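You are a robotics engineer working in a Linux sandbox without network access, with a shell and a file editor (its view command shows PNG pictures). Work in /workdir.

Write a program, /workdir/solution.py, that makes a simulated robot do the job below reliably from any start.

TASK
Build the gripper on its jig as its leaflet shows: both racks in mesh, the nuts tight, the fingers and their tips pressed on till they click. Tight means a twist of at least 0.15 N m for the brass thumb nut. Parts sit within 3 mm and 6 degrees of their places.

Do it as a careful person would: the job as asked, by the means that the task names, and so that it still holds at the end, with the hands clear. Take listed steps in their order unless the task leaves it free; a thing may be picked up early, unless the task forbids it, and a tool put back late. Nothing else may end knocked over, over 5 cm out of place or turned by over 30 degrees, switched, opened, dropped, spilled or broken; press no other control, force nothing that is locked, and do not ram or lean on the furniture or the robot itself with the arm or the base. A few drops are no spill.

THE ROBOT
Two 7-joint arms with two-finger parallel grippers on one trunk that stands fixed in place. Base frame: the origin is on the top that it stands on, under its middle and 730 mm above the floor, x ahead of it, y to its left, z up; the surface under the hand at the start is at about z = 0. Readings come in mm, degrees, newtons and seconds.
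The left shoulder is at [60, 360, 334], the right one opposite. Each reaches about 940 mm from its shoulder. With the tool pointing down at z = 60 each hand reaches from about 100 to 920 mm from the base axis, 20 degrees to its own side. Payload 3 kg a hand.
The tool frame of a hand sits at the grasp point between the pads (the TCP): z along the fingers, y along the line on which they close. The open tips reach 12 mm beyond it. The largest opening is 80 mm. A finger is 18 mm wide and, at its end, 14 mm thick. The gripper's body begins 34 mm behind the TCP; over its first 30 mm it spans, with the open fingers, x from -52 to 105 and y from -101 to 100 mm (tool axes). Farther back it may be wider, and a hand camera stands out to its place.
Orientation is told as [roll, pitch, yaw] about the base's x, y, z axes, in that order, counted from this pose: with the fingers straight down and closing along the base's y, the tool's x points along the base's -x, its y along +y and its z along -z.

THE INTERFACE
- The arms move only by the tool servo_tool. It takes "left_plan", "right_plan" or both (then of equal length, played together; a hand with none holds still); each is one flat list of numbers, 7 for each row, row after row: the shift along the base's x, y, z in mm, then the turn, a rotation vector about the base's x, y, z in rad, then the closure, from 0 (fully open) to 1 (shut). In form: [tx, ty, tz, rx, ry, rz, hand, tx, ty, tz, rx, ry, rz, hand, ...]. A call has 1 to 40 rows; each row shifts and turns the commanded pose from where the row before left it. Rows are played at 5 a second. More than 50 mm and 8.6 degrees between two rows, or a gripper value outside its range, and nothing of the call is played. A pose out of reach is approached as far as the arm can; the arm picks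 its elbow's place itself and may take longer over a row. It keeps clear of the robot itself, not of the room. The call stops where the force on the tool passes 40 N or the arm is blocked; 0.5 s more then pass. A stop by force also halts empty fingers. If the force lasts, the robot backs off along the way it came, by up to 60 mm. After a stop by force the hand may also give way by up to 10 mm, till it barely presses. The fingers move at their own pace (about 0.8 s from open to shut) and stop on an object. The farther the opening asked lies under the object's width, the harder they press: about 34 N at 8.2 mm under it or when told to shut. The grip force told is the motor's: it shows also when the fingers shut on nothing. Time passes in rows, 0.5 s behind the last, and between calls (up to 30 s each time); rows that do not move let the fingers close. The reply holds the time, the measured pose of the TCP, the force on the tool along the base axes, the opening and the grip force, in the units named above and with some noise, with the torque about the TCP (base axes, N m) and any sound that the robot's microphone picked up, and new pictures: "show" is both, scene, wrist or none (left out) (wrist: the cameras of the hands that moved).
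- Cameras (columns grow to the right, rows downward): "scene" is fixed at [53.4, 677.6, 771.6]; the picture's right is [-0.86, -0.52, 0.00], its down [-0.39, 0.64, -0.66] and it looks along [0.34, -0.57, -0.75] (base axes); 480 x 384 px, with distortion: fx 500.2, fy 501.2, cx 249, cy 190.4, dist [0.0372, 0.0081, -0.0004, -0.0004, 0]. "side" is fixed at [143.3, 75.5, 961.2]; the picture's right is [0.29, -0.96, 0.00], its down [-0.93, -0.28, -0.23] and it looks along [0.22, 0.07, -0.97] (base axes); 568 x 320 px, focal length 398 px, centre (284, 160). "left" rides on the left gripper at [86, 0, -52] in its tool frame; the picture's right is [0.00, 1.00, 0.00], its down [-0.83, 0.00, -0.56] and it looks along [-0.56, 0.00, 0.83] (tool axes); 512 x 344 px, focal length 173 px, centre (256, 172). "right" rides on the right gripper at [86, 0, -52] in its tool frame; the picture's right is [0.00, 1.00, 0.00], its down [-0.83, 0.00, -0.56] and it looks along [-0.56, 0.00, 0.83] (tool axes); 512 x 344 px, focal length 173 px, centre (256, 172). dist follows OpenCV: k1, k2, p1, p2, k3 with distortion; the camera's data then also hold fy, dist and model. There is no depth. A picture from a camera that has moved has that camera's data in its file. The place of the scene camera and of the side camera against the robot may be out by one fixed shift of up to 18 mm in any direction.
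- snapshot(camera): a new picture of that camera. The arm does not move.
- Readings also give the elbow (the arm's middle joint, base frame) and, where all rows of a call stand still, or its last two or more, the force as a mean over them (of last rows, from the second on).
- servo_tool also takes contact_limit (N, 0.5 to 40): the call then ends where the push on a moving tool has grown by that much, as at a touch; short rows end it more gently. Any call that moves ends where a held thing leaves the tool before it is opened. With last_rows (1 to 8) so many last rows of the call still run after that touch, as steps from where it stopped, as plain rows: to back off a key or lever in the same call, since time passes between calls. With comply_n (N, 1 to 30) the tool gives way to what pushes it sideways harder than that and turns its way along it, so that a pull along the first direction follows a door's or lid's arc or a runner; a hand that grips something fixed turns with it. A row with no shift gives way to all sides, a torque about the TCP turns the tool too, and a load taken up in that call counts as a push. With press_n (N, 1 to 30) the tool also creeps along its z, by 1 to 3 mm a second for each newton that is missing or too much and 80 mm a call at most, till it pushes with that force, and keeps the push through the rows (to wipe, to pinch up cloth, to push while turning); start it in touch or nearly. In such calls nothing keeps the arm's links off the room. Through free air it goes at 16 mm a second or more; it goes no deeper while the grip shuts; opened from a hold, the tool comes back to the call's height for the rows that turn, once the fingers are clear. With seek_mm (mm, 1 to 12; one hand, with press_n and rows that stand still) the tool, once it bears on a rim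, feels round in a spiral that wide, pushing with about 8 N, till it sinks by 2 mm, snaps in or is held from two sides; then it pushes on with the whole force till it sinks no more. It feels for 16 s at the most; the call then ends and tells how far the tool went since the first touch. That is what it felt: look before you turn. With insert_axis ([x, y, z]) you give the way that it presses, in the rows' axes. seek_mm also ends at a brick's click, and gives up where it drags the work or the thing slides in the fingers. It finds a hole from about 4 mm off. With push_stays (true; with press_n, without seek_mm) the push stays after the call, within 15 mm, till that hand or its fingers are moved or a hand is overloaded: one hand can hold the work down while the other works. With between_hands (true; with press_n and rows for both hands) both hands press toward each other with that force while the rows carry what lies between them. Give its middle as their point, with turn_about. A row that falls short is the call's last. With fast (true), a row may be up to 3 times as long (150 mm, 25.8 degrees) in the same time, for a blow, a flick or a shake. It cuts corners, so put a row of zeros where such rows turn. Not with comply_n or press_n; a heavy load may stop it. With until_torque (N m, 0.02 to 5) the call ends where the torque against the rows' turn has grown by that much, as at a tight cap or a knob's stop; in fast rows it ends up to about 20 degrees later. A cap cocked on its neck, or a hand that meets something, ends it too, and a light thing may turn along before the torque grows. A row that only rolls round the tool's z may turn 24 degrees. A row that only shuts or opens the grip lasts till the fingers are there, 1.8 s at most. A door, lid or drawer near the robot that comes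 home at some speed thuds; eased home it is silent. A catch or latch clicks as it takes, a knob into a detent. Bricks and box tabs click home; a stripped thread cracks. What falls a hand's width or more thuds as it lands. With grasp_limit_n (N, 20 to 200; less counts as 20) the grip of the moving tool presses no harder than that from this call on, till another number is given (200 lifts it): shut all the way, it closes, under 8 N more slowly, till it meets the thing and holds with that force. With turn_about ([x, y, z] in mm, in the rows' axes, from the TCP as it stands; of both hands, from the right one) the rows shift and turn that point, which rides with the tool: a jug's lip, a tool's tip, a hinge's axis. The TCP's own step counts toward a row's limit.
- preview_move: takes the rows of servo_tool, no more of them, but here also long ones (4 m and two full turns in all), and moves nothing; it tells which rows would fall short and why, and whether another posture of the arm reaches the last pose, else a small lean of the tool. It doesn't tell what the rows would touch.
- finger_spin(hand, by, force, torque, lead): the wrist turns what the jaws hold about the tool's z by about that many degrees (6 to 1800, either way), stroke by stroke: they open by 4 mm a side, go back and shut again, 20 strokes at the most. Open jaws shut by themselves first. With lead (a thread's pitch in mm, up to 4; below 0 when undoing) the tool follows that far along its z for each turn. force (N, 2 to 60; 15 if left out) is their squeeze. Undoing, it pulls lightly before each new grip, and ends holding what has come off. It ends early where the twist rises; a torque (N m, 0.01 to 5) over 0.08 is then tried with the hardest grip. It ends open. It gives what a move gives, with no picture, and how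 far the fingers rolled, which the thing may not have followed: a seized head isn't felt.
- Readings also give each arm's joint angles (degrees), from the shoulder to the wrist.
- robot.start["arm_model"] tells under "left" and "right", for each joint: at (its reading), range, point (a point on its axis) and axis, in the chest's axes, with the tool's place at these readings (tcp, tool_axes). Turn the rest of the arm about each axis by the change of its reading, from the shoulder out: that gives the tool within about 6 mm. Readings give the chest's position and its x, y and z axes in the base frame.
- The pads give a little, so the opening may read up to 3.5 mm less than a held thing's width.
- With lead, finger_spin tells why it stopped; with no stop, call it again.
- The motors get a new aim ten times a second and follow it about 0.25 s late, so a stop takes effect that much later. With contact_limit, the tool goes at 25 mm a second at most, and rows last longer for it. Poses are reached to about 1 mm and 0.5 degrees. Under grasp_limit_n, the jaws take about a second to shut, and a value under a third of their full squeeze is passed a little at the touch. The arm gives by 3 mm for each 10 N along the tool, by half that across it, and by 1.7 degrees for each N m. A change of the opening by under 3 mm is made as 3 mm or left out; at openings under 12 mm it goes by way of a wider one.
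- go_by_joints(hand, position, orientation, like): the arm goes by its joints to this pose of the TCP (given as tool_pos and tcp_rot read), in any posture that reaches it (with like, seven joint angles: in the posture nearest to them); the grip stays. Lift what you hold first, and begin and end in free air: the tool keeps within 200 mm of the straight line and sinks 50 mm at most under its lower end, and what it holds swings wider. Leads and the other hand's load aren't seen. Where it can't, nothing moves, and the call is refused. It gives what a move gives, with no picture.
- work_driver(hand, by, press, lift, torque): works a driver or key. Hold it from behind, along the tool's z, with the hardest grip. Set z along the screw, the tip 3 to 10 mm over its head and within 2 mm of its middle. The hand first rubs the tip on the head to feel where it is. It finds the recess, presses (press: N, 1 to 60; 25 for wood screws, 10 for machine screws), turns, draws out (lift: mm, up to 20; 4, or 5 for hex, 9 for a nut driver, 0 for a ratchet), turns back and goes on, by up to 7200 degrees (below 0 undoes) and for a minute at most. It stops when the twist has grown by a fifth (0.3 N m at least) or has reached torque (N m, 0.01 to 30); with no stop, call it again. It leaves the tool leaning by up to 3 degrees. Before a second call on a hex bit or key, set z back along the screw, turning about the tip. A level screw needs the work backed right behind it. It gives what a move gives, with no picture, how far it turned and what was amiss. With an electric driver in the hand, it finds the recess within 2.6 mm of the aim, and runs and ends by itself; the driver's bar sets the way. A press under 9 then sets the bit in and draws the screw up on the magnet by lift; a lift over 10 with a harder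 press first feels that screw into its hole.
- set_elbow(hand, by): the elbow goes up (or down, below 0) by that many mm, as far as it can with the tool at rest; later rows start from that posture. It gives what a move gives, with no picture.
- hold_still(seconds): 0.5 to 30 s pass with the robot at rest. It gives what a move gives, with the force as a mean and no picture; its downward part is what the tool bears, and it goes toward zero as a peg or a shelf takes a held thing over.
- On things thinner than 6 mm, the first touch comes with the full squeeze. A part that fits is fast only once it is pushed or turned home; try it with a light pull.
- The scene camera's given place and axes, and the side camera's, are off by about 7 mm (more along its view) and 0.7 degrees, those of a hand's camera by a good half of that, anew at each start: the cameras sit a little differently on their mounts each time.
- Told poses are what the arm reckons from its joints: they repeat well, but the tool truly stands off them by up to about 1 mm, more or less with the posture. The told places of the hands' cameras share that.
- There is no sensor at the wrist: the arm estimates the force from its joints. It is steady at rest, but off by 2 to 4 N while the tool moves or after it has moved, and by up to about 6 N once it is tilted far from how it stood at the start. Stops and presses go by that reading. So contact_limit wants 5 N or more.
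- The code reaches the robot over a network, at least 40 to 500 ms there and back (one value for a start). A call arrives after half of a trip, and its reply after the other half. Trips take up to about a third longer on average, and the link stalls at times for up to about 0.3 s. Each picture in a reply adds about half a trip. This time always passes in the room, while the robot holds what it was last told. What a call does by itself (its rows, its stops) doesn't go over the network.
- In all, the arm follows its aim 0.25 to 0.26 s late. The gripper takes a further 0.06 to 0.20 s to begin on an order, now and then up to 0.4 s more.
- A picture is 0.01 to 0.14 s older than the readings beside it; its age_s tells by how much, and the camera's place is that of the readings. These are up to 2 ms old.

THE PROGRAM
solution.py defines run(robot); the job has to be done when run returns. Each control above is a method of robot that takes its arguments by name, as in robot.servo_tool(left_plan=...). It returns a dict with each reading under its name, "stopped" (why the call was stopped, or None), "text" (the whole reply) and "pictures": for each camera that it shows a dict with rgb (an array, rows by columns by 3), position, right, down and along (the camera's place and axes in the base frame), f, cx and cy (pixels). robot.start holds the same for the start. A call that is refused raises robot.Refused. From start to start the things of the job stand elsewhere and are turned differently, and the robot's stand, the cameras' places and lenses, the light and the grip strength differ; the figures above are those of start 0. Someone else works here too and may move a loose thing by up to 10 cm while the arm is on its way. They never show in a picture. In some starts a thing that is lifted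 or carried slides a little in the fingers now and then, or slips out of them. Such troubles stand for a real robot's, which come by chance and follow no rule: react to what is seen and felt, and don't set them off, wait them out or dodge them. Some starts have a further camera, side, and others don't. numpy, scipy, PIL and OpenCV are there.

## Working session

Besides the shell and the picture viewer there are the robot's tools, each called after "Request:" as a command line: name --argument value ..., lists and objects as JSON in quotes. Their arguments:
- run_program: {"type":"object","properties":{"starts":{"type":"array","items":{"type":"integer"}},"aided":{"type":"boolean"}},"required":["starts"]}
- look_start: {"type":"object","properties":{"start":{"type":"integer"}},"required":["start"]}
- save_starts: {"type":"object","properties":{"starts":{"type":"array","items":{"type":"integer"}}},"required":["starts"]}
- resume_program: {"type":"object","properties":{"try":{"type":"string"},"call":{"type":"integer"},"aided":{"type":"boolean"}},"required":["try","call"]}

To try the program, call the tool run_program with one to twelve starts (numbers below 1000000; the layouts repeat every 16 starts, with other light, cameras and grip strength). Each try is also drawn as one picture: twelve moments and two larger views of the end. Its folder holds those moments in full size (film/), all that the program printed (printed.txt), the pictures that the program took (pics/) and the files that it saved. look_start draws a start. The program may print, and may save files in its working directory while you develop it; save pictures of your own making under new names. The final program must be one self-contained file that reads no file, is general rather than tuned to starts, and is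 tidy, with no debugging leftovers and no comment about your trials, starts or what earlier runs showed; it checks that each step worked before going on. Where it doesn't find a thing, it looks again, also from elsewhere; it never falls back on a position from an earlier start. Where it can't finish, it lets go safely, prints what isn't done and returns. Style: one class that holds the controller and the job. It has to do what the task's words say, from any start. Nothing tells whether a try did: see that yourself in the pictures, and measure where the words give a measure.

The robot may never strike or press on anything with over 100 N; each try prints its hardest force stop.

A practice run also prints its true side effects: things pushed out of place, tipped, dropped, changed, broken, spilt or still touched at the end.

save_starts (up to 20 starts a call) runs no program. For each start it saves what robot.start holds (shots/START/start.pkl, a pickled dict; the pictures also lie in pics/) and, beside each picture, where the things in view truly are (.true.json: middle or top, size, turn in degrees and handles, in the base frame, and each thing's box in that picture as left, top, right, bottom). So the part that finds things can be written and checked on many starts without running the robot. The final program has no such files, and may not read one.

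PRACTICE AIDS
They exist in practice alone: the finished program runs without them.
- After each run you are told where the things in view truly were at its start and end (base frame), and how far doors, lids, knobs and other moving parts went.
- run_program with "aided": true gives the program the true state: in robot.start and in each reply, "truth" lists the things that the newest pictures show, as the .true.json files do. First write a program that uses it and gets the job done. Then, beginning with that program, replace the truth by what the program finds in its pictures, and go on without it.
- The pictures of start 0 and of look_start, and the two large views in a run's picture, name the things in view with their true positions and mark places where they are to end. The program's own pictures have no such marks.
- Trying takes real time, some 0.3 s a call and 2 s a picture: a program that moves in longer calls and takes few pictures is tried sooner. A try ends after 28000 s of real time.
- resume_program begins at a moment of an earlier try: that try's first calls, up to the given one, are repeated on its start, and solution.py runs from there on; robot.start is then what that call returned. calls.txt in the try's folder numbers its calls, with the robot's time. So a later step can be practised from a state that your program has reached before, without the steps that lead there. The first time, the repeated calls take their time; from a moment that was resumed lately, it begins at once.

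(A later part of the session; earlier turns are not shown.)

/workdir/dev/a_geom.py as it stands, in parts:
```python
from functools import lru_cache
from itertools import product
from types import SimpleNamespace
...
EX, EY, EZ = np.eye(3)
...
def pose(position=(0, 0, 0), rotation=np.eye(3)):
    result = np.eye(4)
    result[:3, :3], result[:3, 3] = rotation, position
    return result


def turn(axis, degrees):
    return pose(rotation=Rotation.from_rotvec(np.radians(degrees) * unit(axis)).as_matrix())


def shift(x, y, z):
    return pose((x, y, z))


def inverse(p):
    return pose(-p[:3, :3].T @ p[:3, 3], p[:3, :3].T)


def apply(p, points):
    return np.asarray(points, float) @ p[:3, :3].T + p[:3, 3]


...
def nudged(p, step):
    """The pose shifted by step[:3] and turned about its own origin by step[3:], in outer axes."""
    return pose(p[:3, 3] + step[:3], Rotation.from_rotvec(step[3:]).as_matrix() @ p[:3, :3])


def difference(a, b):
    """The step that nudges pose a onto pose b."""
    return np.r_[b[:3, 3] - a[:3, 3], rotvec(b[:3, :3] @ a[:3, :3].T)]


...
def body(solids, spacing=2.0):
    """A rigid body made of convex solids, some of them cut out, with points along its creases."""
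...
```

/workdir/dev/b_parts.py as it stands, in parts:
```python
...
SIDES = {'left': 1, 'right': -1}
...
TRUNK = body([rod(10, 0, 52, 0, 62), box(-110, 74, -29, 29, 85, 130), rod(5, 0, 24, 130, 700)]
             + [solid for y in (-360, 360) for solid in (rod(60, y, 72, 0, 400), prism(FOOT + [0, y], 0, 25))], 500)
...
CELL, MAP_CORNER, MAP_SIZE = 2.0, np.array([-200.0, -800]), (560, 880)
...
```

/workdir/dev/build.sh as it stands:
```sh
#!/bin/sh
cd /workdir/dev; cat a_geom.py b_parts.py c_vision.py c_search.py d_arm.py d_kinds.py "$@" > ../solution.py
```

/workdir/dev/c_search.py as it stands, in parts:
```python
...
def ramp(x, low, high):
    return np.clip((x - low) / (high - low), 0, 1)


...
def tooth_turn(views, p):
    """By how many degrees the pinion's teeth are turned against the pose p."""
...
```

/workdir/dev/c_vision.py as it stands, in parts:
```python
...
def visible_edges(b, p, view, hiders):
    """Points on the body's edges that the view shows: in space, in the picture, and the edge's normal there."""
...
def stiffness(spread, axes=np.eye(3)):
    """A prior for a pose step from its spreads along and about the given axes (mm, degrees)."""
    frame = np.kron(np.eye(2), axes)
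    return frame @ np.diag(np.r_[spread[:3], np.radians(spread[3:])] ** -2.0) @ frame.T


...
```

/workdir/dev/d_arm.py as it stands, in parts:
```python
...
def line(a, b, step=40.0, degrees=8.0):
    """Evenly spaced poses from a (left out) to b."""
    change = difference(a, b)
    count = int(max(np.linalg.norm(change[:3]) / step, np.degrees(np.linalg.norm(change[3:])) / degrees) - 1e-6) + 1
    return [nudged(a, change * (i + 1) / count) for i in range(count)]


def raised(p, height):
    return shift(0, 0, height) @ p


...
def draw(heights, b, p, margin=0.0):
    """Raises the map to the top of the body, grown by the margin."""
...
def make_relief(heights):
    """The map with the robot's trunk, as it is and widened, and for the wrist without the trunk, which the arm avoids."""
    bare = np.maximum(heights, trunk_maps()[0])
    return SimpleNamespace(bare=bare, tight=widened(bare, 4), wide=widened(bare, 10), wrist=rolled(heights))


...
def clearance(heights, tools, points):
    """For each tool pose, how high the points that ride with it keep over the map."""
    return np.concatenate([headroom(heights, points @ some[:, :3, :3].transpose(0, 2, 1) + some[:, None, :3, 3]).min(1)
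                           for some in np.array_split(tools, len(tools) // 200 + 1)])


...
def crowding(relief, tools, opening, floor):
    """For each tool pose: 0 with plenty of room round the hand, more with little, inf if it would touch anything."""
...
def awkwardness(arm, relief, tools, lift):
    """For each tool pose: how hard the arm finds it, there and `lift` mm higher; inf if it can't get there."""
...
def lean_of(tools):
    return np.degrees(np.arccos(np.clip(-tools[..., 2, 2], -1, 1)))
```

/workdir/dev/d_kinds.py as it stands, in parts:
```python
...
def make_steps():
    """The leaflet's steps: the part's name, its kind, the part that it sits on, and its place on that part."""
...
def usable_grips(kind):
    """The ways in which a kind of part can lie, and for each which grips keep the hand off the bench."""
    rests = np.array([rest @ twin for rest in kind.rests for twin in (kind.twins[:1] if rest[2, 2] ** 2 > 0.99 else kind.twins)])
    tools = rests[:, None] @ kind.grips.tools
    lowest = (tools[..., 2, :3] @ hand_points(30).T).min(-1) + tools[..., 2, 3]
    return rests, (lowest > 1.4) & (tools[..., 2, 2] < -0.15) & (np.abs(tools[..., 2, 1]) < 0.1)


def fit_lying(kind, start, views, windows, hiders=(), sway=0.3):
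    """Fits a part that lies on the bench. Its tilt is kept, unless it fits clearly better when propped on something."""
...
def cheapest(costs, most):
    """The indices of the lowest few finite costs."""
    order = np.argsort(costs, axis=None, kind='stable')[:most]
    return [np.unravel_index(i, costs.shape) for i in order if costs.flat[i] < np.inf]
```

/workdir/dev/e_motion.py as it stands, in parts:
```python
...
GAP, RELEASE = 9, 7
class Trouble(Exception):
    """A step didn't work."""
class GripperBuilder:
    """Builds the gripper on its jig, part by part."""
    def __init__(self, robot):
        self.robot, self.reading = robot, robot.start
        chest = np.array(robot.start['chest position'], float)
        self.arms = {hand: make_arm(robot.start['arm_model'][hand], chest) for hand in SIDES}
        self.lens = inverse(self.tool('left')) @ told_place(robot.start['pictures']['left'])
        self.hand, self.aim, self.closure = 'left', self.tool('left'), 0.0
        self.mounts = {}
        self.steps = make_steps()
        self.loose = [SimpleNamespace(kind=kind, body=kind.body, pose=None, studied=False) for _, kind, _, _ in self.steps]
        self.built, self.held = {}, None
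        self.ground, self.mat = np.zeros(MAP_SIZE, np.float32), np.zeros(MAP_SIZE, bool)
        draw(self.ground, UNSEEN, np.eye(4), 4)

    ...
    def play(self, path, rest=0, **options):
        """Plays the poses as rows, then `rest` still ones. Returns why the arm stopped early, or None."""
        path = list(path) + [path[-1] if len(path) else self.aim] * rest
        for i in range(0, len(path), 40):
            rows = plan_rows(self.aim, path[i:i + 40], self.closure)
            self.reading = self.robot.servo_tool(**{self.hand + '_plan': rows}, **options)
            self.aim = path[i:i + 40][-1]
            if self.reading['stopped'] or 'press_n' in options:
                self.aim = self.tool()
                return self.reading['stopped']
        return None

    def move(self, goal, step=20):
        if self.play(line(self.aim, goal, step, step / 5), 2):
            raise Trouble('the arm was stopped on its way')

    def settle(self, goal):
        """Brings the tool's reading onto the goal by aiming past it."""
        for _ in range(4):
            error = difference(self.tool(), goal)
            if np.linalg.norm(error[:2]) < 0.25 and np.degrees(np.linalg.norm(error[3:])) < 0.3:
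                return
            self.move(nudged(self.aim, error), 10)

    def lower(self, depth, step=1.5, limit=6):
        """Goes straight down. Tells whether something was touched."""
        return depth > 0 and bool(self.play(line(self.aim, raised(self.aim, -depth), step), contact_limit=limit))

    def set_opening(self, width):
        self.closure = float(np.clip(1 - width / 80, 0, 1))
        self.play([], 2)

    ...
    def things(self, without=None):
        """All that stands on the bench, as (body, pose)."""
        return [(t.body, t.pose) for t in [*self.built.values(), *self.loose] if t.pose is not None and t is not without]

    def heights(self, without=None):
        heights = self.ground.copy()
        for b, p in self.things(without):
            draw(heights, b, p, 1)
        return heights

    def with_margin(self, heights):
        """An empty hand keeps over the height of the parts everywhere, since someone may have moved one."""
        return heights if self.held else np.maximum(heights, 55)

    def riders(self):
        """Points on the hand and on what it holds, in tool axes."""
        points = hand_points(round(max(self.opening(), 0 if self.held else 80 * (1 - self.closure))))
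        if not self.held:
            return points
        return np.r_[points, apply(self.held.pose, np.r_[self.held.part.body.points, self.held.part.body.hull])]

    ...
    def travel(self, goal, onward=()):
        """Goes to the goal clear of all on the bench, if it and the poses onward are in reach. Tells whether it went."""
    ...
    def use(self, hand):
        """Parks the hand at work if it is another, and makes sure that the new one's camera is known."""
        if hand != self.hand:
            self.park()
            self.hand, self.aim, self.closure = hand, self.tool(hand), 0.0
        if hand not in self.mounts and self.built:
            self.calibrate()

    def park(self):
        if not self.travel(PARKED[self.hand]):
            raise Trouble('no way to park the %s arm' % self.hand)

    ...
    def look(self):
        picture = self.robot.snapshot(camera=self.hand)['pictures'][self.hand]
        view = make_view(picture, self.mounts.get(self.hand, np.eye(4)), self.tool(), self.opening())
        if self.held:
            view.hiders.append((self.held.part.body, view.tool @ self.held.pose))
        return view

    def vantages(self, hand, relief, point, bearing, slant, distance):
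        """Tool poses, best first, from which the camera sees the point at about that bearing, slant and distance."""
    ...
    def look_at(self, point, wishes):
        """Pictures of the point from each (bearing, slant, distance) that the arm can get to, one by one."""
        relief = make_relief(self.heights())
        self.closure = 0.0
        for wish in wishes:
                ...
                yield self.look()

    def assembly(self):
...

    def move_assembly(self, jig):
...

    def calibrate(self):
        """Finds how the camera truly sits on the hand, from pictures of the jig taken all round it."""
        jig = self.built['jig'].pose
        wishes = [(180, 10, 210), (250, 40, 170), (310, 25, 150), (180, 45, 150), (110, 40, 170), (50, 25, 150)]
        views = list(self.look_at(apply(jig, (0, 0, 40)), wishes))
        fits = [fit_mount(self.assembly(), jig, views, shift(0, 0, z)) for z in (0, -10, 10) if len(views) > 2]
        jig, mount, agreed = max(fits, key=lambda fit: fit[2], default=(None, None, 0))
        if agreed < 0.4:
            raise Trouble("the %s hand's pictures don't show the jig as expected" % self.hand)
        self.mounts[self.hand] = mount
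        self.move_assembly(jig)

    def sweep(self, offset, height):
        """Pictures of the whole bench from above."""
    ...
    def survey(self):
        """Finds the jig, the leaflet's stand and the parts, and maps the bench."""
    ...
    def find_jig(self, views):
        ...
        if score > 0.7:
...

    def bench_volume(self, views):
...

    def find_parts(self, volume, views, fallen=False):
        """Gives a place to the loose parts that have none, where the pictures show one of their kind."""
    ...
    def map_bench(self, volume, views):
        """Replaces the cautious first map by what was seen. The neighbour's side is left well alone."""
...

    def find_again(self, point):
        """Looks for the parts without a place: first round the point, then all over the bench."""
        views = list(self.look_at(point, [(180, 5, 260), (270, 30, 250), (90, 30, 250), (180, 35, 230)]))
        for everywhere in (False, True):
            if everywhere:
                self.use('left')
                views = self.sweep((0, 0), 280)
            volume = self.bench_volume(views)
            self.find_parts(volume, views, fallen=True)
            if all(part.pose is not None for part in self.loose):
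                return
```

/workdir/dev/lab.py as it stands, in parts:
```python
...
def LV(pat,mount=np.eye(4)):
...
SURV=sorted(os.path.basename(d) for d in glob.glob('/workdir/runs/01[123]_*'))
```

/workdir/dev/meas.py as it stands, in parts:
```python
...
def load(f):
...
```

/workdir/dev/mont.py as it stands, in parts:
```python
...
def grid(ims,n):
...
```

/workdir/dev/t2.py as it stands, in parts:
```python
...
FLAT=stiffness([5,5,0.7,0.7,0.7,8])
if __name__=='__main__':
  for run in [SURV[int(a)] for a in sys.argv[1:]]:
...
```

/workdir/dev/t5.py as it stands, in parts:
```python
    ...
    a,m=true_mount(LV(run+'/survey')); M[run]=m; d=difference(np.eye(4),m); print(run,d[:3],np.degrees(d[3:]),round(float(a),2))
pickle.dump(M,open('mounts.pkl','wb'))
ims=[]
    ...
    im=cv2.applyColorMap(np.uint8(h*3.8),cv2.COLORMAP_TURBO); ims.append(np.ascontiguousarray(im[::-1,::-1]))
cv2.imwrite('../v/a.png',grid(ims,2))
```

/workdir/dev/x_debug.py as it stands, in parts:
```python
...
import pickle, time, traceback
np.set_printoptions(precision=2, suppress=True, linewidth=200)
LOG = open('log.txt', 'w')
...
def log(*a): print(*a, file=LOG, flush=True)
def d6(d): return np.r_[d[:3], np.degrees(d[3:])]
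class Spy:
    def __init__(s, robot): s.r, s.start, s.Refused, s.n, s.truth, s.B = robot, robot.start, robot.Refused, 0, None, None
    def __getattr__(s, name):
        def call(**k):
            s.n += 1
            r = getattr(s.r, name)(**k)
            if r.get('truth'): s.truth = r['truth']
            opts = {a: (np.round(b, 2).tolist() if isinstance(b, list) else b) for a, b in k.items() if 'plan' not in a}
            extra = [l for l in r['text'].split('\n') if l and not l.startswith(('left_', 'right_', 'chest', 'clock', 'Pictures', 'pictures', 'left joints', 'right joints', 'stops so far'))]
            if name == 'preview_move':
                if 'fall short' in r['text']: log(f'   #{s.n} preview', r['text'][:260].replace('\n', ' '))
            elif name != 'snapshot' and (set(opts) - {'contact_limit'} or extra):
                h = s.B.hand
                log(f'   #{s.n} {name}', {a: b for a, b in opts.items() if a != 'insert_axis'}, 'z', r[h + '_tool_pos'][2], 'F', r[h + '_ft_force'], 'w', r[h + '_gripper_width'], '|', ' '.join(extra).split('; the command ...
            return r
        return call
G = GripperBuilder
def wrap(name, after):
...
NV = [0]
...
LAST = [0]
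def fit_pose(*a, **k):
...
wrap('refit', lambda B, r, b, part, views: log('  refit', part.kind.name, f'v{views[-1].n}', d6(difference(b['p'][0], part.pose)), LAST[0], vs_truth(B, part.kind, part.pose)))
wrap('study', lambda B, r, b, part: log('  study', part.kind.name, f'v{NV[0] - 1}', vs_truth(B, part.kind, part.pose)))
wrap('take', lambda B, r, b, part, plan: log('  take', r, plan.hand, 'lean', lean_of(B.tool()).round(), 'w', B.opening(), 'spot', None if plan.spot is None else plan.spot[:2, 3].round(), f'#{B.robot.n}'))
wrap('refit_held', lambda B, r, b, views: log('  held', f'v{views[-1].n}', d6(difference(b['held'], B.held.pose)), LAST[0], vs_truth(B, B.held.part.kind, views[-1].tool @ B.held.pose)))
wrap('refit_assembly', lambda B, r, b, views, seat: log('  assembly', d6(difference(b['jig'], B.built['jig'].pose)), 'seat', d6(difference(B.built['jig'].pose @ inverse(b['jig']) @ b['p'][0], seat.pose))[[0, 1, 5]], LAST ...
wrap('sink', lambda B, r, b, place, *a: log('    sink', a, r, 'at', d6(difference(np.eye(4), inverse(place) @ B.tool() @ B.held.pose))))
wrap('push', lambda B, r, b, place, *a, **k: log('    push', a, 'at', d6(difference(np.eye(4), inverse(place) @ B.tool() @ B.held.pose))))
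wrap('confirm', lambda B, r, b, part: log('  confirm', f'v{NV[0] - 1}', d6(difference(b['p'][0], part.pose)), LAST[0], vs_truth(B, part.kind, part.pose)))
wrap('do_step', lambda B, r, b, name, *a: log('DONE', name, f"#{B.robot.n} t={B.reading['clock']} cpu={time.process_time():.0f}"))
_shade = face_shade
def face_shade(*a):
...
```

```bash
cd /workdir/dev; cp e_motion.py /tmp/e_old.py; cp f_job.py /tmp/f_old.py
python - <<'E'
import re
s=open('e_motion.py').read()
def rep(a,b):
    global s
    assert s.count(a)==1,(s.count(a),a); s=s.replace(a,b)
rep("""        self.mounts = {}
        self.steps = make_steps()
        self.loose = [SimpleNamespace(kind=kind, body=kind.body, pose=None, studied=False) for _, kind, _, _ in self.steps]
        self.built, self.held = {}, None
""","""        self.mounts, self.jig_as_seen = {}, {}
        self.steps = make_steps()
        self.loose = [SimpleNamespace(kind=kind, body=kind.body, pose=None, studied=False,
                                      demerits=np.zeros((2, 1, len(kind.grips.tools)))) for _, kind, _, _ in self.steps]
        self.built, self.held, self.lost_at = {}, None, None
""")
rep("""            self.aim = path[i:i + 40][-1]
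            if self.reading['stopped'] or 'press_n' in options:
                self.aim = self.tool()
                return self.reading['stopped']
        return None
""","""            self.aim = self.tool() if self.reading['stopped'] or 'press_n' in options else path[i:i + 40][-1]
            if self.held and self.opening() < self.held.opening - 4:
                part, self.held = self.held.part, None
                self.lose(part, self.aim[:3, 3])
                raise Trouble('the %s slipped out of the fingers' % part.kind.name)
            if self.reading['stopped']:
                return self.reading['stopped']
        return None

    def lose(self, part, point):
        \"\"\"Notes that a part has to be looked for, and round which point of the bench.\"\"\"
        part.pose, self.lost_at = None, point * [1, 1, 0]
""")
rep("""        self.mounts[self.hand] = mount
        self.move_assembly(jig)
""","""        self.mounts[self.hand], self.jig_as_seen[self.hand] = mount, jig
        self.move_assembly(jig)
""")
rep('''    def find_again(self, point):
        """Looks for the parts without a place: first round the point, then all over the bench."""
        views = list(self.look_at(point, [(180, 5, 260), (270, 30, 250), (90, 30, 250), (180, 35, 230)]))
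        for everywhere in (False, True):
            if everywhere:
                self.use('left')
                views = self.sweep((0, 0), 280)
            volume = self.bench_volume(views)
            self.find_parts(volume, views, fallen=True)
            if all(part.pose is not None for part in self.loose):
                return
''','''    def find_again(self):
        """Looks for the parts without a place: first round where one was lost, then all over the bench."""
        point, self.lost_at = self.lost_at, None
        for everywhere in (False, True)[point is None:]:
            if everywhere:
                self.use('left')
                views = self.sweep((-15, 35), 300)
            else:
                views = list(self.look_at(point, [(180, 5, 260), (270, 30, 250), (90, 30, 250), (180, 35, 230)]))
            self.find_parts(self.bench_volume(views), views, fallen=True)
            if all(part.pose is not None for part in self.loose):
                return
''')
open('e_motion.py','w').write(s)
E
cat > f_job.py <<'E'

    # ------------------------------------------------------------ planning

    def efforts(self, grips, places, chosen, gap, relief, floor=0):
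        """What it costs to hold a part at the places by the chosen grips, as an array [hand, place, grip]."""
        tools = (places[:, None] @ grips.tools[chosen]).reshape(-1, 4, 4)
        openings = np.tile(np.round(grips.widths[chosen] + gap), len(places))
        costs = np.tile(grips.costs[chosen], len(places)) / 2 + (lean_of(tools) / 60) ** 2
        for opening in np.unique(openings):
            costs[openings == opening] += crowding(relief, tools[openings == opening], int(opening), floor)
        result = np.full((2, len(places), len(chosen)), np.inf)
        for row, (hand, side) in zip(result, SIDES.items()):
            own = np.where(side * tools[:, 1, 3] > -340, costs, np.inf)
            own[own < np.inf] += awkwardness(self.arms[hand], relief, tools[own < np.inf], 50)
            row[:, chosen] = own.reshape(len(places), -1)
        return result

    def takes(self, part, relief, chosen=None):
        """What it costs to take the part where it lies, as an array [hand, twin, grip]."""
        kind, floor = part.kind, part.pose[2, 3] * (part.pose[2, 2] > 0.99)
        chosen = np.ones_like(kind.grips.final) if chosen is None else chosen
        change = np.array([0.7 * (hand != self.hand) for hand in SIDES])[:, None, None]
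        return self.efforts(kind.grips, part.pose @ kind.twins, chosen, GAP, relief, floor) + change + part.demerits

    def finished(self, heights, count=None):
        """The map with the first `count` steps' parts drawn in at their places."""
        places = {'jig': self.built['jig'].pose}
        for name, kind, seat, offset in self.steps[:count]:
            places[name] = places[seat] @ offset
            draw(heights, kind.body, places[name], 1)
        return heights

    def free_places(self, part, rests):
        """Poses in which the part could be set down in the rests, at roomy spots of the mat that lie well apart."""
        room = CELL * cv2.distanceTransform(np.uint8(self.mat & (make_relief(self.heights(part)).bare == 0)), cv2.DIST_L2, 3)
        spots = MAP_CORNER + CELL * (np.moveaxis(np.indices(MAP_SIZE), 0, -1) + 0.5)
        away = np.linalg.norm(spots - self.built['jig'].pose[:2, 3] + [80, 0], axis=2)
        merit = np.where(room > part.body.radius + 10, np.minimum(room, 90) - away / 8, -np.inf)
        found = []
        while len(found) < 7 and merit.max() > -np.inf:
            found.append(spots[np.unravel_index(merit.argmax(), MAP_SIZE)])
            merit[np.linalg.norm(spots - found[-1], axis=2) < 80] = -np.inf
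        return np.array([shift(*spot, 0) @ turn(EZ, a) @ shift(*-apply(rest, part.body.middle)[:2], 0) @ rest
                         for spot in found for a in range(0, 360, 30) for rest in rests]).reshape(-1, 4, 4)

    def plans(self, part, goal):
        """Ways to take the part, best first: straight to its goal, or else to a spot where a better grip is possible."""
        kind, grips, relief = part.kind, part.kind.grips, make_relief(self.heights(part))
        fitting = self.efforts(grips, goal @ kind.twins, grips.final, RELEASE, relief)
        onward = fitting.min(1, keepdims=True)
        for hand, twin, grip in cheapest(self.takes(part, relief, np.isfinite(onward).any((0, 1))) + onward, 5):
            twins = kind.twins[[i for i, in cheapest(fitting[hand, :, grip], 3)]]
            yield SimpleNamespace(hand=hand, twin=kind.twins[twin], grip=grip, twins=twins, spots=[])
        taking, (_, holds) = self.takes(part, relief), usable_grips(kind)
        for _ in range(3):
            yield from self.detours(part, taking, onward, relief)
            fit_for = (holds & np.isfinite(onward).any((0, 1))).any(1)
            onward = np.where(holds[fit_for].any(0), 0, np.inf)[None, None]

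    def detours(self, part, taking, onward, relief):
        """Plans that set the part down elsewhere, judged also by the grips that could follow there."""
        kind, grips = part.kind, part.kind.grips
        rests, holds = usable_grips(kind)
        wanted, first = np.isfinite(onward).any((0, 1)), taking.min(1, keepdims=True)
        shared = holds & np.isfinite(first).any((0, 1)) & (holds & wanted).any(1, keepdims=True)
        places = self.free_places(part, rests[shared.any(1)][:3])
        if not len(places):
            return
        chosen = np.isin(np.arange(len(wanted)), cheapest(np.where(shared.any(0), first.min((0, 1)), np.inf), 24))
        total = first + self.efforts(grips, places, chosen, RELEASE, relief)
        some = [place for place, in cheapest(total.min((0, 2)), 24)]
        total, places = total[:, some], places[some]
        for i, place in enumerate(places):
            then = (self.efforts(grips, place @ kind.twins[::kind.folds // 6 or 1], wanted, GAP, relief) + onward).min((1, 2))
            total[:, i] += np.minimum(then, then[::-1] + 0.7)[:, None]
        for hand, grip in cheapest(total.min(1, initial=np.inf), 4):
            yield SimpleNamespace(hand=hand, twin=kind.twins[taking[hand, :, grip].argmin()], grip=grip, twins=[],
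                                  spots=[places[i] for i, in cheapest(total[hand, :, grip], 6)])

    def places_for_held(self):
        """Places where the hand could set down what it holds, best first, and last of all where that came from."""
        part, relief = self.held.part, make_relief(self.heights())
        grip = SimpleNamespace(tools=inverse(self.held.pose)[None], widths=np.array([self.held.width]), costs=np.zeros(1))
        places = self.free_places(part, usable_grips(part.kind)[0])
        if len(places):
            costs = self.efforts(grip, places, np.ones(1, bool), RELEASE, relief)[list(SIDES).index(self.hand), :, 0]
            yield from (places[i] for i, in cheapest(costs, 8))
        yield self.held.source

    # ------------------------------------------------------------ taking and setting down

    def approach(self, tool, height):
        """Goes to `height` over the tool pose by way of a second viewpoint. Returns both pictures, or None."""
        wide, low = make_relief(self.with_margin(self.heights())).wide, raised(tool, height)
        for x, y in ((-50, 20), (0, 50), (0, -50), (0, 0)):
            aside = shift(*(tool[:2, :2] @ (x, y)), 35) @ low
            aside = raised(aside, max(0, 14 - clearance(wide, aside[None], self.riders())[0]))
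            if aside[2, 3] < low[2, 3] + (120 if x or y else 300) and self.travel(aside, [low, tool]):
                views = [self.look()]
                self.check_loose(views[0], tool[:3, 3])
                return views + [self.look()] if self.travel(low) else None
        return None

    def check_loose(self, view, point):
        """Notes the loose parts near the point that are no longer where they were. An empty hand stops for that."""
        for part in self.loose:
            if part.pose is not None and np.linalg.norm(part.pose[:2, 3] - point[:2]) < 200:
                hiders = self.things(part) + [(TRUNK, np.eye(4))]
                shown = len(visible_edges(part.body, part.pose, view, hiders + [(part.body, part.pose)])[0])
                pull = stiffness([2, 2, 1, 1, 1, 4])
                if shown > 0.35 * len(part.body.points) and fit_pose(part.body.alone, part.pose, [view], pull, (4, 3, 2), hiders)[1] < 0.3:
                    self.lose(part, part.pose[:3, 3])
                    if not self.held:
                        raise Trouble('a %s is not where it was' % part.kind.name)

    def refit(self, part, views):
        """Fits a loose part's pose anew. Raises Trouble if it isn't there."""
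        part.pose, agreed = fit_lying(part.kind, part.pose, views, (6, 4, 3, 2, 1.5, 1.5), self.things(part))
        if agreed < 0.45:
            self.lose(part, part.pose[:3, 3])
            raise Trouble('a %s is not where it was' % part.kind.name)

    def study(self, part):
        """Looks closely at what the survey can't tell: how a pinion's teeth stand, which way a tip's socket faces."""
        if part.studied or part.kind.name not in ('pinion', 'tip'):
            return
        middle, relief = apply(part.pose, part.body.middle), make_relief(self.heights())
        hands = [hand for hand in (self.hand, *SIDES) if self.vantages(hand, relief, middle, 0, 0, 130)]
        self.use(hands[0] if hands else self.hand)
        views = list(self.look_at(middle, [(0, 0, 130)])) or list(self.look_at(middle, [(0, 20, 170), (180, 20, 170)]))
        if not views:
            raise Trouble("the %s can't be seen from near" % part.kind.name)
        if part.kind.name == 'pinion':
            self.refit(part, views)
            part.pose = part.pose @ turn(EZ, tooth_turn(views, part.pose))
        else:
            self.find_socket(part, middle, views)
        part.studied = True

    def find_socket(self, part, middle, views):
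        """Turns a lying tip's pose so that its socket is on the side that looks hollow."""
        guesses = [shift(*middle) @ turn(EZ, a) @ shift(*-middle) @ part.pose for a in (0, 90, 180, 270)]
        hiders = self.things(part)
        fits = [fit_lying(part.kind, p, views, (5, 3, 2, 1.5), hiders) for p in guesses]
        if max(agreed for _, agreed in fits) < 0.45:
            self.lose(part, middle)
            raise Trouble('a tip is not where it was')
        fits.sort(key=lambda fit: -fit[1])
        doubts = []
        for p, agreed in fits:
            bearing = np.degrees(np.arctan2(-p[1, 2], -p[0, 2]))
            shades = [face_shade(view, fit_lying(part.kind, p, [view], (3, 2, 1.5), hiders)[0], hiders)
                      for view in self.look_at(middle, [(bearing, 48, 120)])]
            doubts.append(next((shade for shade in shades if shade), 0.75 + fits[0][1] - agreed))
            if doubts[-1] < 0.62:
                break
        part.pose = fits[int(np.argmin(doubts))][0]

    def take(self, part, plan):
        """Grips the part and lifts it. False if the arm can't get there. A like grip counts as worse from now on."""
        grips = part.kind.grips
        grip, width = grips.tools[plan.grip], grips.widths[plan.grip]
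        part.demerits[plan.hand] += 0.6 * ramp(np.sum(grips.tools[:, :3, :3] * grip[:3, :3], axis=(1, 2)), 2.85, 3)
        self.use(list(SIDES)[plan.hand])
        self.closure = 1 - (width + GAP) / 80
        views = self.approach(part.pose @ plan.twin @ grip, 30)
        if not views:
            return False
        self.refit(part, views)
        tool = part.pose @ plan.twin @ grip
        if np.linalg.norm(difference(raised(tool, 30), self.tool()) * [1, 1, 1, 40, 40, 40]) > 9:
            raise Trouble('the %s lies otherwise than thought' % part.kind.name)
        self.move(raised(tool, 30))
        self.settle(raised(tool, 30))
        if self.lower(24, 4, 8) or self.lower(self.tool()[2, 3] - tool[2, 3]):
            self.move(raised(self.aim, 1.5))
            if self.tool()[2, 3] > tool[2, 3] + 4:
                raise Trouble('the fingers met something over the %s' % part.kind.name)
        slip = difference(np.eye(4), inverse(self.tool()) @ tool) * [1, 0, 1, 0, 1, 0]
        self.set_opening(0)
        if not -4.5 < self.opening() - width < 2.5:
            self.set_opening(width + GAP)
            raise Trouble("the %s wasn't gripped well" % part.kind.name)
        self.held = SimpleNamespace(part=part, pose=nudged(np.eye(4), slip) @ inverse(grip), width=width,
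                                    opening=self.opening(), source=part.pose @ plan.twin)
        part.pose = None
        self.move(raised(self.aim, 15), 5)
        return True

    def refit_held(self, views):
        """Fits the held part's pose in the hand anew."""
        riding = [SimpleNamespace(**{**vars(view), 'camera': inverse(view.tool) @ view.camera,
                                     'hiders': [(b, inverse(view.tool) @ p) for b, p in view.hiders[:-1]]}) for view in views]
        group = [(self.held.part.body, self.held.pose)]
        change, agreed = fit_pose(group, np.eye(4), riding, stiffness([0.4, 0.3, 0.3, 0.5, 0.7, 0.5]), (3, 2, 1.5, 1.5), sway=0.02)
        self.held.pose = change @ self.held.pose
        return agreed

    def release(self):
        """Lets go of the held part where it is, and lifts the hand off it."""
        held, self.held = self.held, None
        held.part.pose = self.tool() @ held.pose
        self.set_opening(held.width + RELEASE)
        self.move(raised(self.aim, 30), 10)

    def set_down(self, spots=()):
        """Sets the held part down on the bench, at one of the spots if the arm gets there."""
        part = self.held.part
        for place in chain(spots, self.places_for_held()):
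            tool = place @ inverse(self.held.pose)
            if self.travel(raised(tool, 12), [tool]):
                if self.lower(16, 1.2, 5):
                    self.move(raised(self.aim, 0.5))
                self.release()
                part.pose = shift(*(part.pose - place)[:2, 3], 0) @ place
                return
        raise Trouble('no place to set the %s down' % part.kind.name)

    def move_aside(self, part):
        """Takes a part to a spot where it is out of the way, and within reach to the end. Tells whether it did."""
        self.study(part)
        taking = self.takes(part, make_relief(self.heights(part)))
        for plan in self.detours(part, taking, np.zeros_like(part.demerits), make_relief(self.finished(self.heights(part)))):
            if self.take(part, plan):
                self.set_down(plan.spots)
                return True
        return False

    def hemmed_in(self):
        """The loose parts that no hand could take once the assembly has grown to where they are wanted."""
        for part in self.loose:
            count = max(i for i, step in enumerate(self.steps) if step[1] is part.kind)
            if part.pose is not None and np.linalg.norm(part.pose[:2, 3] - self.built['jig'].pose[:2, 3]) < 200:
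                if self.takes(part, make_relief(self.finished(self.heights(part), count))).min() == np.inf:
                    yield part

    # ------------------------------------------------------------ fitting

    def refit_assembly(self, views, seat=None):
        """Fits all that is built as one, and then the seat of the next part by itself."""
        pull = stiffness([1.5, 1.5, 1.5, 0.3, 0.3, 0.5])
        self.move_assembly(fit_pose(self.assembly(), self.jig_as_seen[self.hand], views, pull, (3, 2, 1.5, 1.5))[0])
        if seat not in (None, self.built['jig']):
            tilt = 1.5 if seat.kind.press else 0.1
            pull = stiffness([0.5, 0.5, 0.1, tilt, tilt, 1e-2 if seat.kind.folds > 2 else 0.5])
            seat.pose, _ = fit_pose(seat.body.alone, seat.pose, views, pull, (3, 2, 1.5, 1.5), self.things(seat), 0.15)

    def tool_over(self, place, height):
        return place @ shift(0, 0, height) @ inverse(self.held.pose)

    def height_over(self, place):
        return (inverse(place) @ self.tool() @ self.held.pose)[2, 3]

    def sink(self, place, height, step):
        """Lowers the held part along its seat's axis to that height. Tells whether it touched before."""
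        goal = shift(*place[:3, 2] * min(height - self.height_over(place), -0.1)) @ self.aim
        return bool(self.play(line(self.aim, goal, step), contact_limit=6))

    def push(self, place, force, **options):
        self.play([], 10, press_n=force, insert_axis=(-place[:3, 2]).tolist(), **options)
        return 'heard' in self.reading['text']

    def line_up(self, seat, offset, views):
        """Brings the held part just over its place, going by the pictures. Returns that place."""
        entry = self.held.part.kind.entry
        self.refit_assembly(views, seat)
        self.move(self.tool_over(seat.pose @ offset, entry + 5), 10)
        views = [views[0], self.look()]
        self.refit_held(views)
        self.refit_assembly(views, seat)
        self.settle(self.tool_over(seat.pose @ offset, entry + 5))
        return seat.pose @ offset

    def insert(self, place):
        """Lets the held part down into its place, feeling for the way in where it catches. Tells whether it is home."""
        kind = self.held.part.kind
        if kind.name == 'nut':
            return self.screw_on(place)
        deep = kind.entry - 5 if kind.press else 1.8
        if not self.sink(place, kind.entry - 3, 1.2) and not self.sink(place, 3, 2.5):
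            self.sink(place, -3, 1.2)
        for force, width in ((10, 3), (14, 4)):
            if self.height_over(place) > deep:
                self.push(place, force, seek_mm=width)
        if self.height_over(place) > deep or not kind.press:
            return self.height_over(place) <= deep
        return self.push(place, kind.press) or self.push(place, 30) or self.height_over(place) < 1.8

    def screw_on(self, place):
        """Runs the nut down its stud till it is tight."""
        self.sink(place, 3, 1.2)
        for _ in range(6):
            self.reading = self.robot.finger_spin(hand=self.hand, by=1800, force=15, torque=0.25, lead=1)
            self.aim = self.tool()
            if self.reading['stopped']:
                break
        return True

    def fit(self, name, seat, offset, twins):
        """Fits the held part on its seat and lets go. False if the arm can't get there or the part won't go home."""
        part = self.held.part
        for twin in [*twins, *twins][:3]:
            views = self.approach(self.tool_over(seat.pose @ offset @ twin, 0), part.kind.entry + 20)
            if views and self.insert(self.line_up(seat, offset @ twin, views)):
                self.release()
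                self.confirm(part, seat, offset @ twin)
                self.built[name] = self.loose.pop([other is part for other in self.loose].index(True))
                return True
        return False

    def confirm(self, part, seat, offset):
        """Looks whether a part that was just let go sits in its place, also from elsewhere. Raises Trouble if not."""
        tilt = 2.5 if part.kind.press else 0.5
        pull, views = stiffness([1, 1, 0.7, tilt, tilt, 1e-2 if part.kind.folds > 2 else 2]), []
        around = self.look_at(apply(part.pose, part.body.middle), [(bearing, 40, 150) for bearing in (180, 270, 90)])
        for view in chain([self.look()], around):
            views.append(view)
            self.refit_assembly(views)
            goal = seat.pose @ offset
            part.pose, agreed = fit_pose(part.body.alone, goal, views, pull, (4, 3, 2, 1.5, 1.5), self.things(part))
            error = difference(goal, part.pose)
            if agreed > 0.45 and np.linalg.norm(error[:3]) < 3 and np.linalg.norm(error[3:]) < np.radians(6):
                return
        if agreed < 0.45:
            self.lose(part, goal[:3, 3])
        raise Trouble("the %s doesn't sit in its place" % part.kind.name)

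    # ------------------------------------------------------------ the job

    def persist(self, work, tries):
        """Does the work till it tells that it is done. After a trouble the hand backs out and is emptied."""
        for _ in range(tries):
            try:
                if self.held:
                    self.set_down()
                if self.lost_at is not None:
                    self.find_again()
                if work():
                    return True
            except (Trouble, self.robot.Refused) as trouble:
                print('Trying again: %s.' % trouble)
                self.back_out()
        return False

    def back_out(self):
        self.aim = self.tool()
        with suppress(Trouble):
            self.play(line(self.aim, raised(self.aim, 30), 10), 2)

    def make_room(self):
        """Moves aside a part that the assembly would hem in. Done when there is none that can be moved."""
        return not any(self.move_aside(part) for part in self.hemmed_in())

    def work_on(self, name, kind, seat, offset):
        """Brings a part of the kind a move nearer to its place. Done when it sits there."""
        if all(part.pose is None for part in self.loose if part.kind is kind):
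            self.find_again()
        placed = [part for part in self.loose if part.pose is not None]
        parts = sorted((part for part in placed if part.kind is kind), key=lambda part: part.demerits.max() > 2.5)
        for part in parts:
            self.study(part)
            for plan in self.plans(part, self.built[seat].pose @ offset):
                if self.take(part, plan):
                    if self.fit(name, self.built[seat], offset, plan.twins):
                        return True
                    self.set_down(plan.spots)
                    return False
        for part, other in product(parts, placed):
            if 0 < np.linalg.norm(other.pose[:2, 3] - part.pose[:2, 3]) < 130 and self.move_aside(other):
                return False
        raise Trouble('no way to take a %s' % kind.name if parts else 'no %s was found' % kind.name)

    def build(self):
        try:
            self.survey()
            self.persist(self.make_room, 6)
            for step in self.steps:
                if not self.persist(lambda: self.work_on(*step), 12):
                    break
        except (Trouble, self.robot.Refused) as trouble:
            print('Giving up: %s.' % trouble)
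        self.persist(lambda: self.park() or True, 2)
        missing = [name for name, *_ in self.steps if name not in self.built]
        print('Not done: %s.' % ', '.join(missing) if missing else 'The gripper is built.')


def run(robot):
    GripperBuilder(robot).build()
E
sed -i 's/^from functools import lru_cache/from contextlib import suppress\nfrom functools import lru_cache/; s/^from itertools import product/from itertools import chain, product/' a_geom.py
cat > t6.py <<'E'
from lab import *
import json
exec(open('/workdir/dev/e_motion.py').read()+open('/workdir/dev/f_job.py').read())
def fake(k):
    run=SURV[k]; n=int(run.split('start')[1])%16
    st=pickle.load(open(f'/workdir/shots/{n}/start.pkl','rb')); B=GripperBuilder(SimpleNamespace(start=st,Refused=Trouble))
    vs=LV(run+'/survey',pickle.load(open('mounts.pkl','rb'))[run]); B.find_jig(vs); V=B.bench_volume(vs); B.find_parts(V,vs); B.map_bench(V,vs); return B,vs
def simulate(B):
    def take(part,plan):
        g=part.kind.grips.tools[plan.grip]; B.hand=list(SIDES)[plan.hand]; B.cur=part,g
        print(f' {part.kind.name[:4]} {B.hand[0]}{lean_of(part.pose@plan.twin@g):.0f}',end=''); return True
    def set_down(spots):
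        part,g=B.cur; part.pose=spots[0]; print(f'>{lean_of(spots[0]@g):.0f}@{spots[0][0,3]:.0f},{spots[0][1,3]:.0f}({len(spots)})',end='')
    def fit(name,seat,offset,twins):
        if not len(twins): return False
        part,g=B.cur; part.pose=seat.pose@offset; B.built[name]=B.loose.pop([x is part for x in B.loose].index(True)); print(f'>{lean_of(g):.0f};',end=''); return True
    B.take,B.set_down,B.fit=take,set_down,fit; B.study=lambda p:0; B.back_out=B.find_again=lambda:0
    B.persist(B.make_room,6); print(' |',end='')
    for step in B.steps:
        if not B.persist(lambda:B.work_on(*step),4): print('FAIL',step[0],[p.pose[:2,3].round() for p in B.loose if p.kind is step[1] and p.pose is not None]); break
if __name__=='__main__':
  ims=[]
  for k in map(int,sys.argv[1:]):
    t=time.time(); B,vs=fake(k); print(SURV[k],'missing',[p.kind.name for p in B.loose if p.pose is None],round(time.time()-t,1))
    ims.append(np.ascontiguousarray(cv2.applyColorMap(np.uint8(np.minimum(B.heights()*2.5+30*~B.mat,255)),cv2.COLORMAP_TURBO)[480:50:-1,780:200:-1]))
    simulate(B); print(f' ({time.time()-t:.0f}s)',flush=True)
  cv2.imwrite('../v/a.png',grid(ims,2))
E
(python t6.py 0 1 2 3 4 5 6 > /tmp/o1 2>&1 &  python t6.py 7 8 9 10 11 12 > /tmp/o2 2>&1; wait); cat /tmp/o1 /tmp/o2
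```

```text
011_start16 missing [] 17.4
 | moto l8>7; hous l38>38@459,395(6) hous l0>0; guid r0>0; pini r0>0; rack r22>23; rack r0>0; cove r0>0; nut r0>0; nut r0>0; fing r4>4@173,180(6) fing r34>68@183,103(6) fing r0>0; fing r27>75@183,103(6) fing r0>0; tip r30>30@248,104(6) tip r53>37; tip l37>53; (47s)
012_start17 missing [] 19.7
 | moto l0>0; hous r0>0; guid r0>0; pini r0>0; rack l0>0; rack r0>0;Trying again: no way to take a cover.
Trying again: no way to take a cover.
Trying again: no way to take a cover.
Trying again: no way to take a cover.
FAIL cover [array([482., -44.])]
 (29s)
012_start18 missing [] 18.0
 tip l15>15@216,-122(6) | moto r0>0; hous l0>0; guid l22>23; pini l0>0; rack l8>8; rack l7>7; cove l0>0; nut l8>7@437,-89(6) nut l0>0; nut r0>0; fing l34>68@305,213(6) fing r0>0; fing l27>75@309,-85(6) fing l0>0; tip l45>45@258,-14(5) tip r45>45; tip l45>45; (61s)
012_start19 missing [] 15.7
 fing l19>19@318,25(6) | moto l7>8; hous l0>0; guid r7>7; pini r7>7; rack l0>0; rack l22>22; cove l0>0; nut r0>0; nut r0>0; fing r34>68@395,300(6) fing r0>0; fing l34>68@333,-43(6) fing l8>8; tip l45>45; tip l45>45; (52s)
012_start20 missing [] 14.5
 | moto l7>8; hous r0>0; guid r0>0; pini r0>0; rack r0>0; rack r0>0; cove r0>0; nut l0>0; nut l0>0; fing r34>68@205,135(6) fing r0>0; fing r18>18@281,228(6) fing r34>68@211,151(6) fing r0>0; tip l45>45; tip l38>53; (36s)
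012_start21 missing [] 16.8
 | moto r0>0; hous l0>0; guid r0>0; pini r22>22; rack r22>23; rack r15>15; cove r0>0; nut r0>0; nut l0>0; fing l4>4@267,4(6) fing l34>68@363,-31(6) fing l0>0; fing l3>3@267,4(5) fing l34>68@280,-19(6) fing l8>8; tip r15>15@300,-12(6) tip r45>45; tip r7>7@258,54(6) tip l45>45; (53s)
012_start22 missing [] 20.6
 fing r41>49@149,198(3) | moto r0>0; hous l7>8; guid l22>22; pini r0>0; rack r15>15; rack r15>15; cove r0>0; nut l0>0; nut l0>0; fing r34>68@405,300(6) fing r0>0; fing r34>68@173,165(6) fing r0>0; tip r45>45; tip r8>7@176,160(6) tip r52>38; (52s)
012_start23 missing [] 16.4
 tip r0>0@254,317(6) | moto r0>0; hous l60>60@337,-35(6) hous r0>0; guid r23>22; pini r0>0; rack l7>8; rack l45>45@277,-19(6) rack r7>7; cove r0>0; nut r0>0; nut l23>23@277,-19(6) nut l0>0; fing r4>4@180,309(6) fing r34>68@231,45(1) fing r8>8; fing r3>3@193,50(3) fing r27>75@215,37(6) fing r7>7; tip r0>0@206,204(1) tip r37>53; tip r15>15@196,104(6) tip r53>37; (62s)
012_start24 missing [] 18.4
 tip l15>15@202,-38(6) | moto l7>7; hous l0>0; guid r0>0; pini r0>0; rack l38>38@409,291(6) rack l22>22; rack r15>15; cove r7>7; nut r8>7@253,205(6) nut r0>0; nut r0>0; fing r4>4@151,178(6) fing r34>68@269,49(6) fing r0>0; fing r3>3@159,192(6) fing r34>68@297,-27(6) fing r0>0; tip l45>45; tip l7>7@312,-21(5) tip l45>45; (74s)
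013_start25 missing [] 15.0
 tip r0>0@180,213(6) | moto r0>0; hous l7>8; guid l53>53@435,543(6) guid l23>23; pini l15>15; rack r0>0; rack l23>23; cove r0>0; nut r0>0; fing l34>34@452,457(6)Trying again: no way to take a nut.
Trying again: no way to take a nut.
Trying again: no way to take a nut.
FAIL second nut [array([230., 351.])]
 (55s)
013_start26 missing [] 15.5
 | moto r0>0; hous r0>0; guid r0>0; pini r15>15; rack l23>22; rack r0>0; cove r0>0; nut l38>37@369,-39(6) nut l0>0; nut r0>0; fing r4>4@244,215(6) fing r34>68@331,294(6) fing r0>0; fing r3>3@244,215(6) fing r34>68@173,143(6) fing r0>0; tip r37>52; tip r52>38; (43s)
013_start27 missing [] 16.0
 tip l7>7@268,-107(6) | moto r0>0; hous l0>0; guid r0>0; pini r15>15; rack l8>8; rack r7>8; cove r0>0; nut r0>0; nut r0>0; fing r26>26@281,228(5) fing r34>68@211,151(6) fing r0>0; fing l34>68@131,199(6) fing r0>0; tip r37>53; tip r53>38; (52s)
013_start29 missing [] 19.0
 | moto l7>8; hous l7>8; guid r0>0; pini r0>0; rack r0>0; rack r0>0; cove r0>0; nut r0>0; nut r0>0; fing r3>3@167,196(6) fing r27>75@257,153(3) fing r0>0; fing l34>68@188,203(6) fing r0>0; tip r53>37; tip r22>22@258,154(6) tip l45>45; (46s)
```

```bash
cd /workdir/dev; python - <<'E'
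s=open('x_debug.py').read()
a=s.index("class Spy"); b=s.index("G = GripperBuilder")
s=s[:a]+'''import re
def terse(text):
    lines = [l for l in text.split('\\n') if l and not l.startswith(('left_', 'right_', 'chest', 'clock', 'Pictures', 'pictures', 'left joints', 'right joints', 'stops so far', '  left', '  right', 'truth'))]
    t = re.sub(r"(left|right) joints allow a turn[^\\]]*\\]|stops so far: \\d+, the hardest at \\d+ N|; the commanded[^\\n]*", '', ' '.join(lines))
    return t.replace('the force on the tool changed by as much as was asked', 'touch').replace(' (left hand)', '').replace(' (right hand)', '').strip()
class Spy:
    def __init__(s, robot): s.r, s.start, s.Refused, s.n, s.truth, s.B = robot, robot.start, robot.Refused, 0, None, None
    def __getattr__(s, name):
        def call(**k):
            s.n += 1
            r = getattr(s.r, name)(**k)
            if r.get('truth'): s.truth = r['truth']
            opts = {a: b for a, b in k.items() if 'plan' not in a and a not in ('insert_axis', 'hand', 'contact_limit')}
            extra = terse(r['text'])
            if name == 'preview_move':
                if 'fall short' in r['text']: log(f'   #{s.n} preview', r['text'][:110].replace('\\n', ' '))
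            elif name != 'snapshot' and (opts or extra) and not (extra.endswith('touch') and not opts):
                h = s.B.hand
                log(f'   #{s.n}', *opts.values(), 'z', r[h + '_tool_pos'][2], 'F', r[h + '_ft_force'], 'w', r[h + '_gripper_width'], '|', extra[:300])
            return r
        return call
'''+s[b:]
s=s.replace("'spot', None if plan.spot is None else plan.spot[:2, 3].round()","'spot', [p[:2, 3].round() for p in plan.spots[:1]]")
s=s.replace("lambda B, r, b, views, seat: log('  assembly', d6(difference(b['jig'], B.built['jig'].pose)), 'seat', d6(difference(B.built['jig'].pose @ inverse(b['jig']) @ b['p'][0], seat.pose))[[0, 1, 5]], LAST[0]))",
 "lambda B, r, b, views, seat=None: seat and log('  assembly', d6(difference(B.jig_as_seen[B.hand], B.built['jig'].pose)), *(['seat', d6(difference(B.built['jig'].pose @ inverse(b['jig']) @ b['p'][0], seat.pose))] if seat is not B.built['jig'] else []), LAST[0]))")
s=s.replace("wrap('confirm', lambda B, r, b, part: log('  confirm', f'v{NV[0] - 1}', d6(difference(b['p'][0], part.pose))","wrap('confirm', lambda B, r, b, part, seat, offset: log('  confirm', f'v{NV[0] - 1}', d6(difference(seat.pose @ offset, part.pose))")
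s=s.replace("wrap('do_step', lambda B, r, b, name, *a: log('DONE', name,","wrap('work_on', lambda B, r, b, name, *a: r and log('DONE', name,")
s=s.replace("wrap('study', lambda B, r, b, part: log(","wrap('study', lambda B, r, b, part: b['p'][0] is not part.pose and log(")
s=s.replace("_shade = face_shade","""wrap('find_again', lambda B, r, b: log('find_again missing', [p.kind.name for p in B.loose if p.pose is None], f'v{NV[0] - 1} #{B.robot.n}'))
wrap('set_down', lambda B, r, b, *a: log('  set_down', B.tool()[:3, 3].round(), f'#{B.robot.n}'))
_print = print
def print(*a, **k):
    _print(*a, **k)
    if not k: log('PRINT', *a, f'v{NV[0] - 1}', 'agreed', LAST[0])
_shade = face_shade""")
s=s.replace("np.set_printoptions(precision=2","np.set_printoptions(precision=1")
open('x_debug.py','w').write(s)
E
sed -i 's/        if seat not in (None, self.built\[.jig.\]):/        if seat and seat is not self.built['"'"'jig'"'"']:/' f_job.py; grep -n "if seat and" f_job.py; ./build.sh e_motion.py f_job.py x_debug.py
```

```text
243:        if seat and seat is not self.built['jig']:
```

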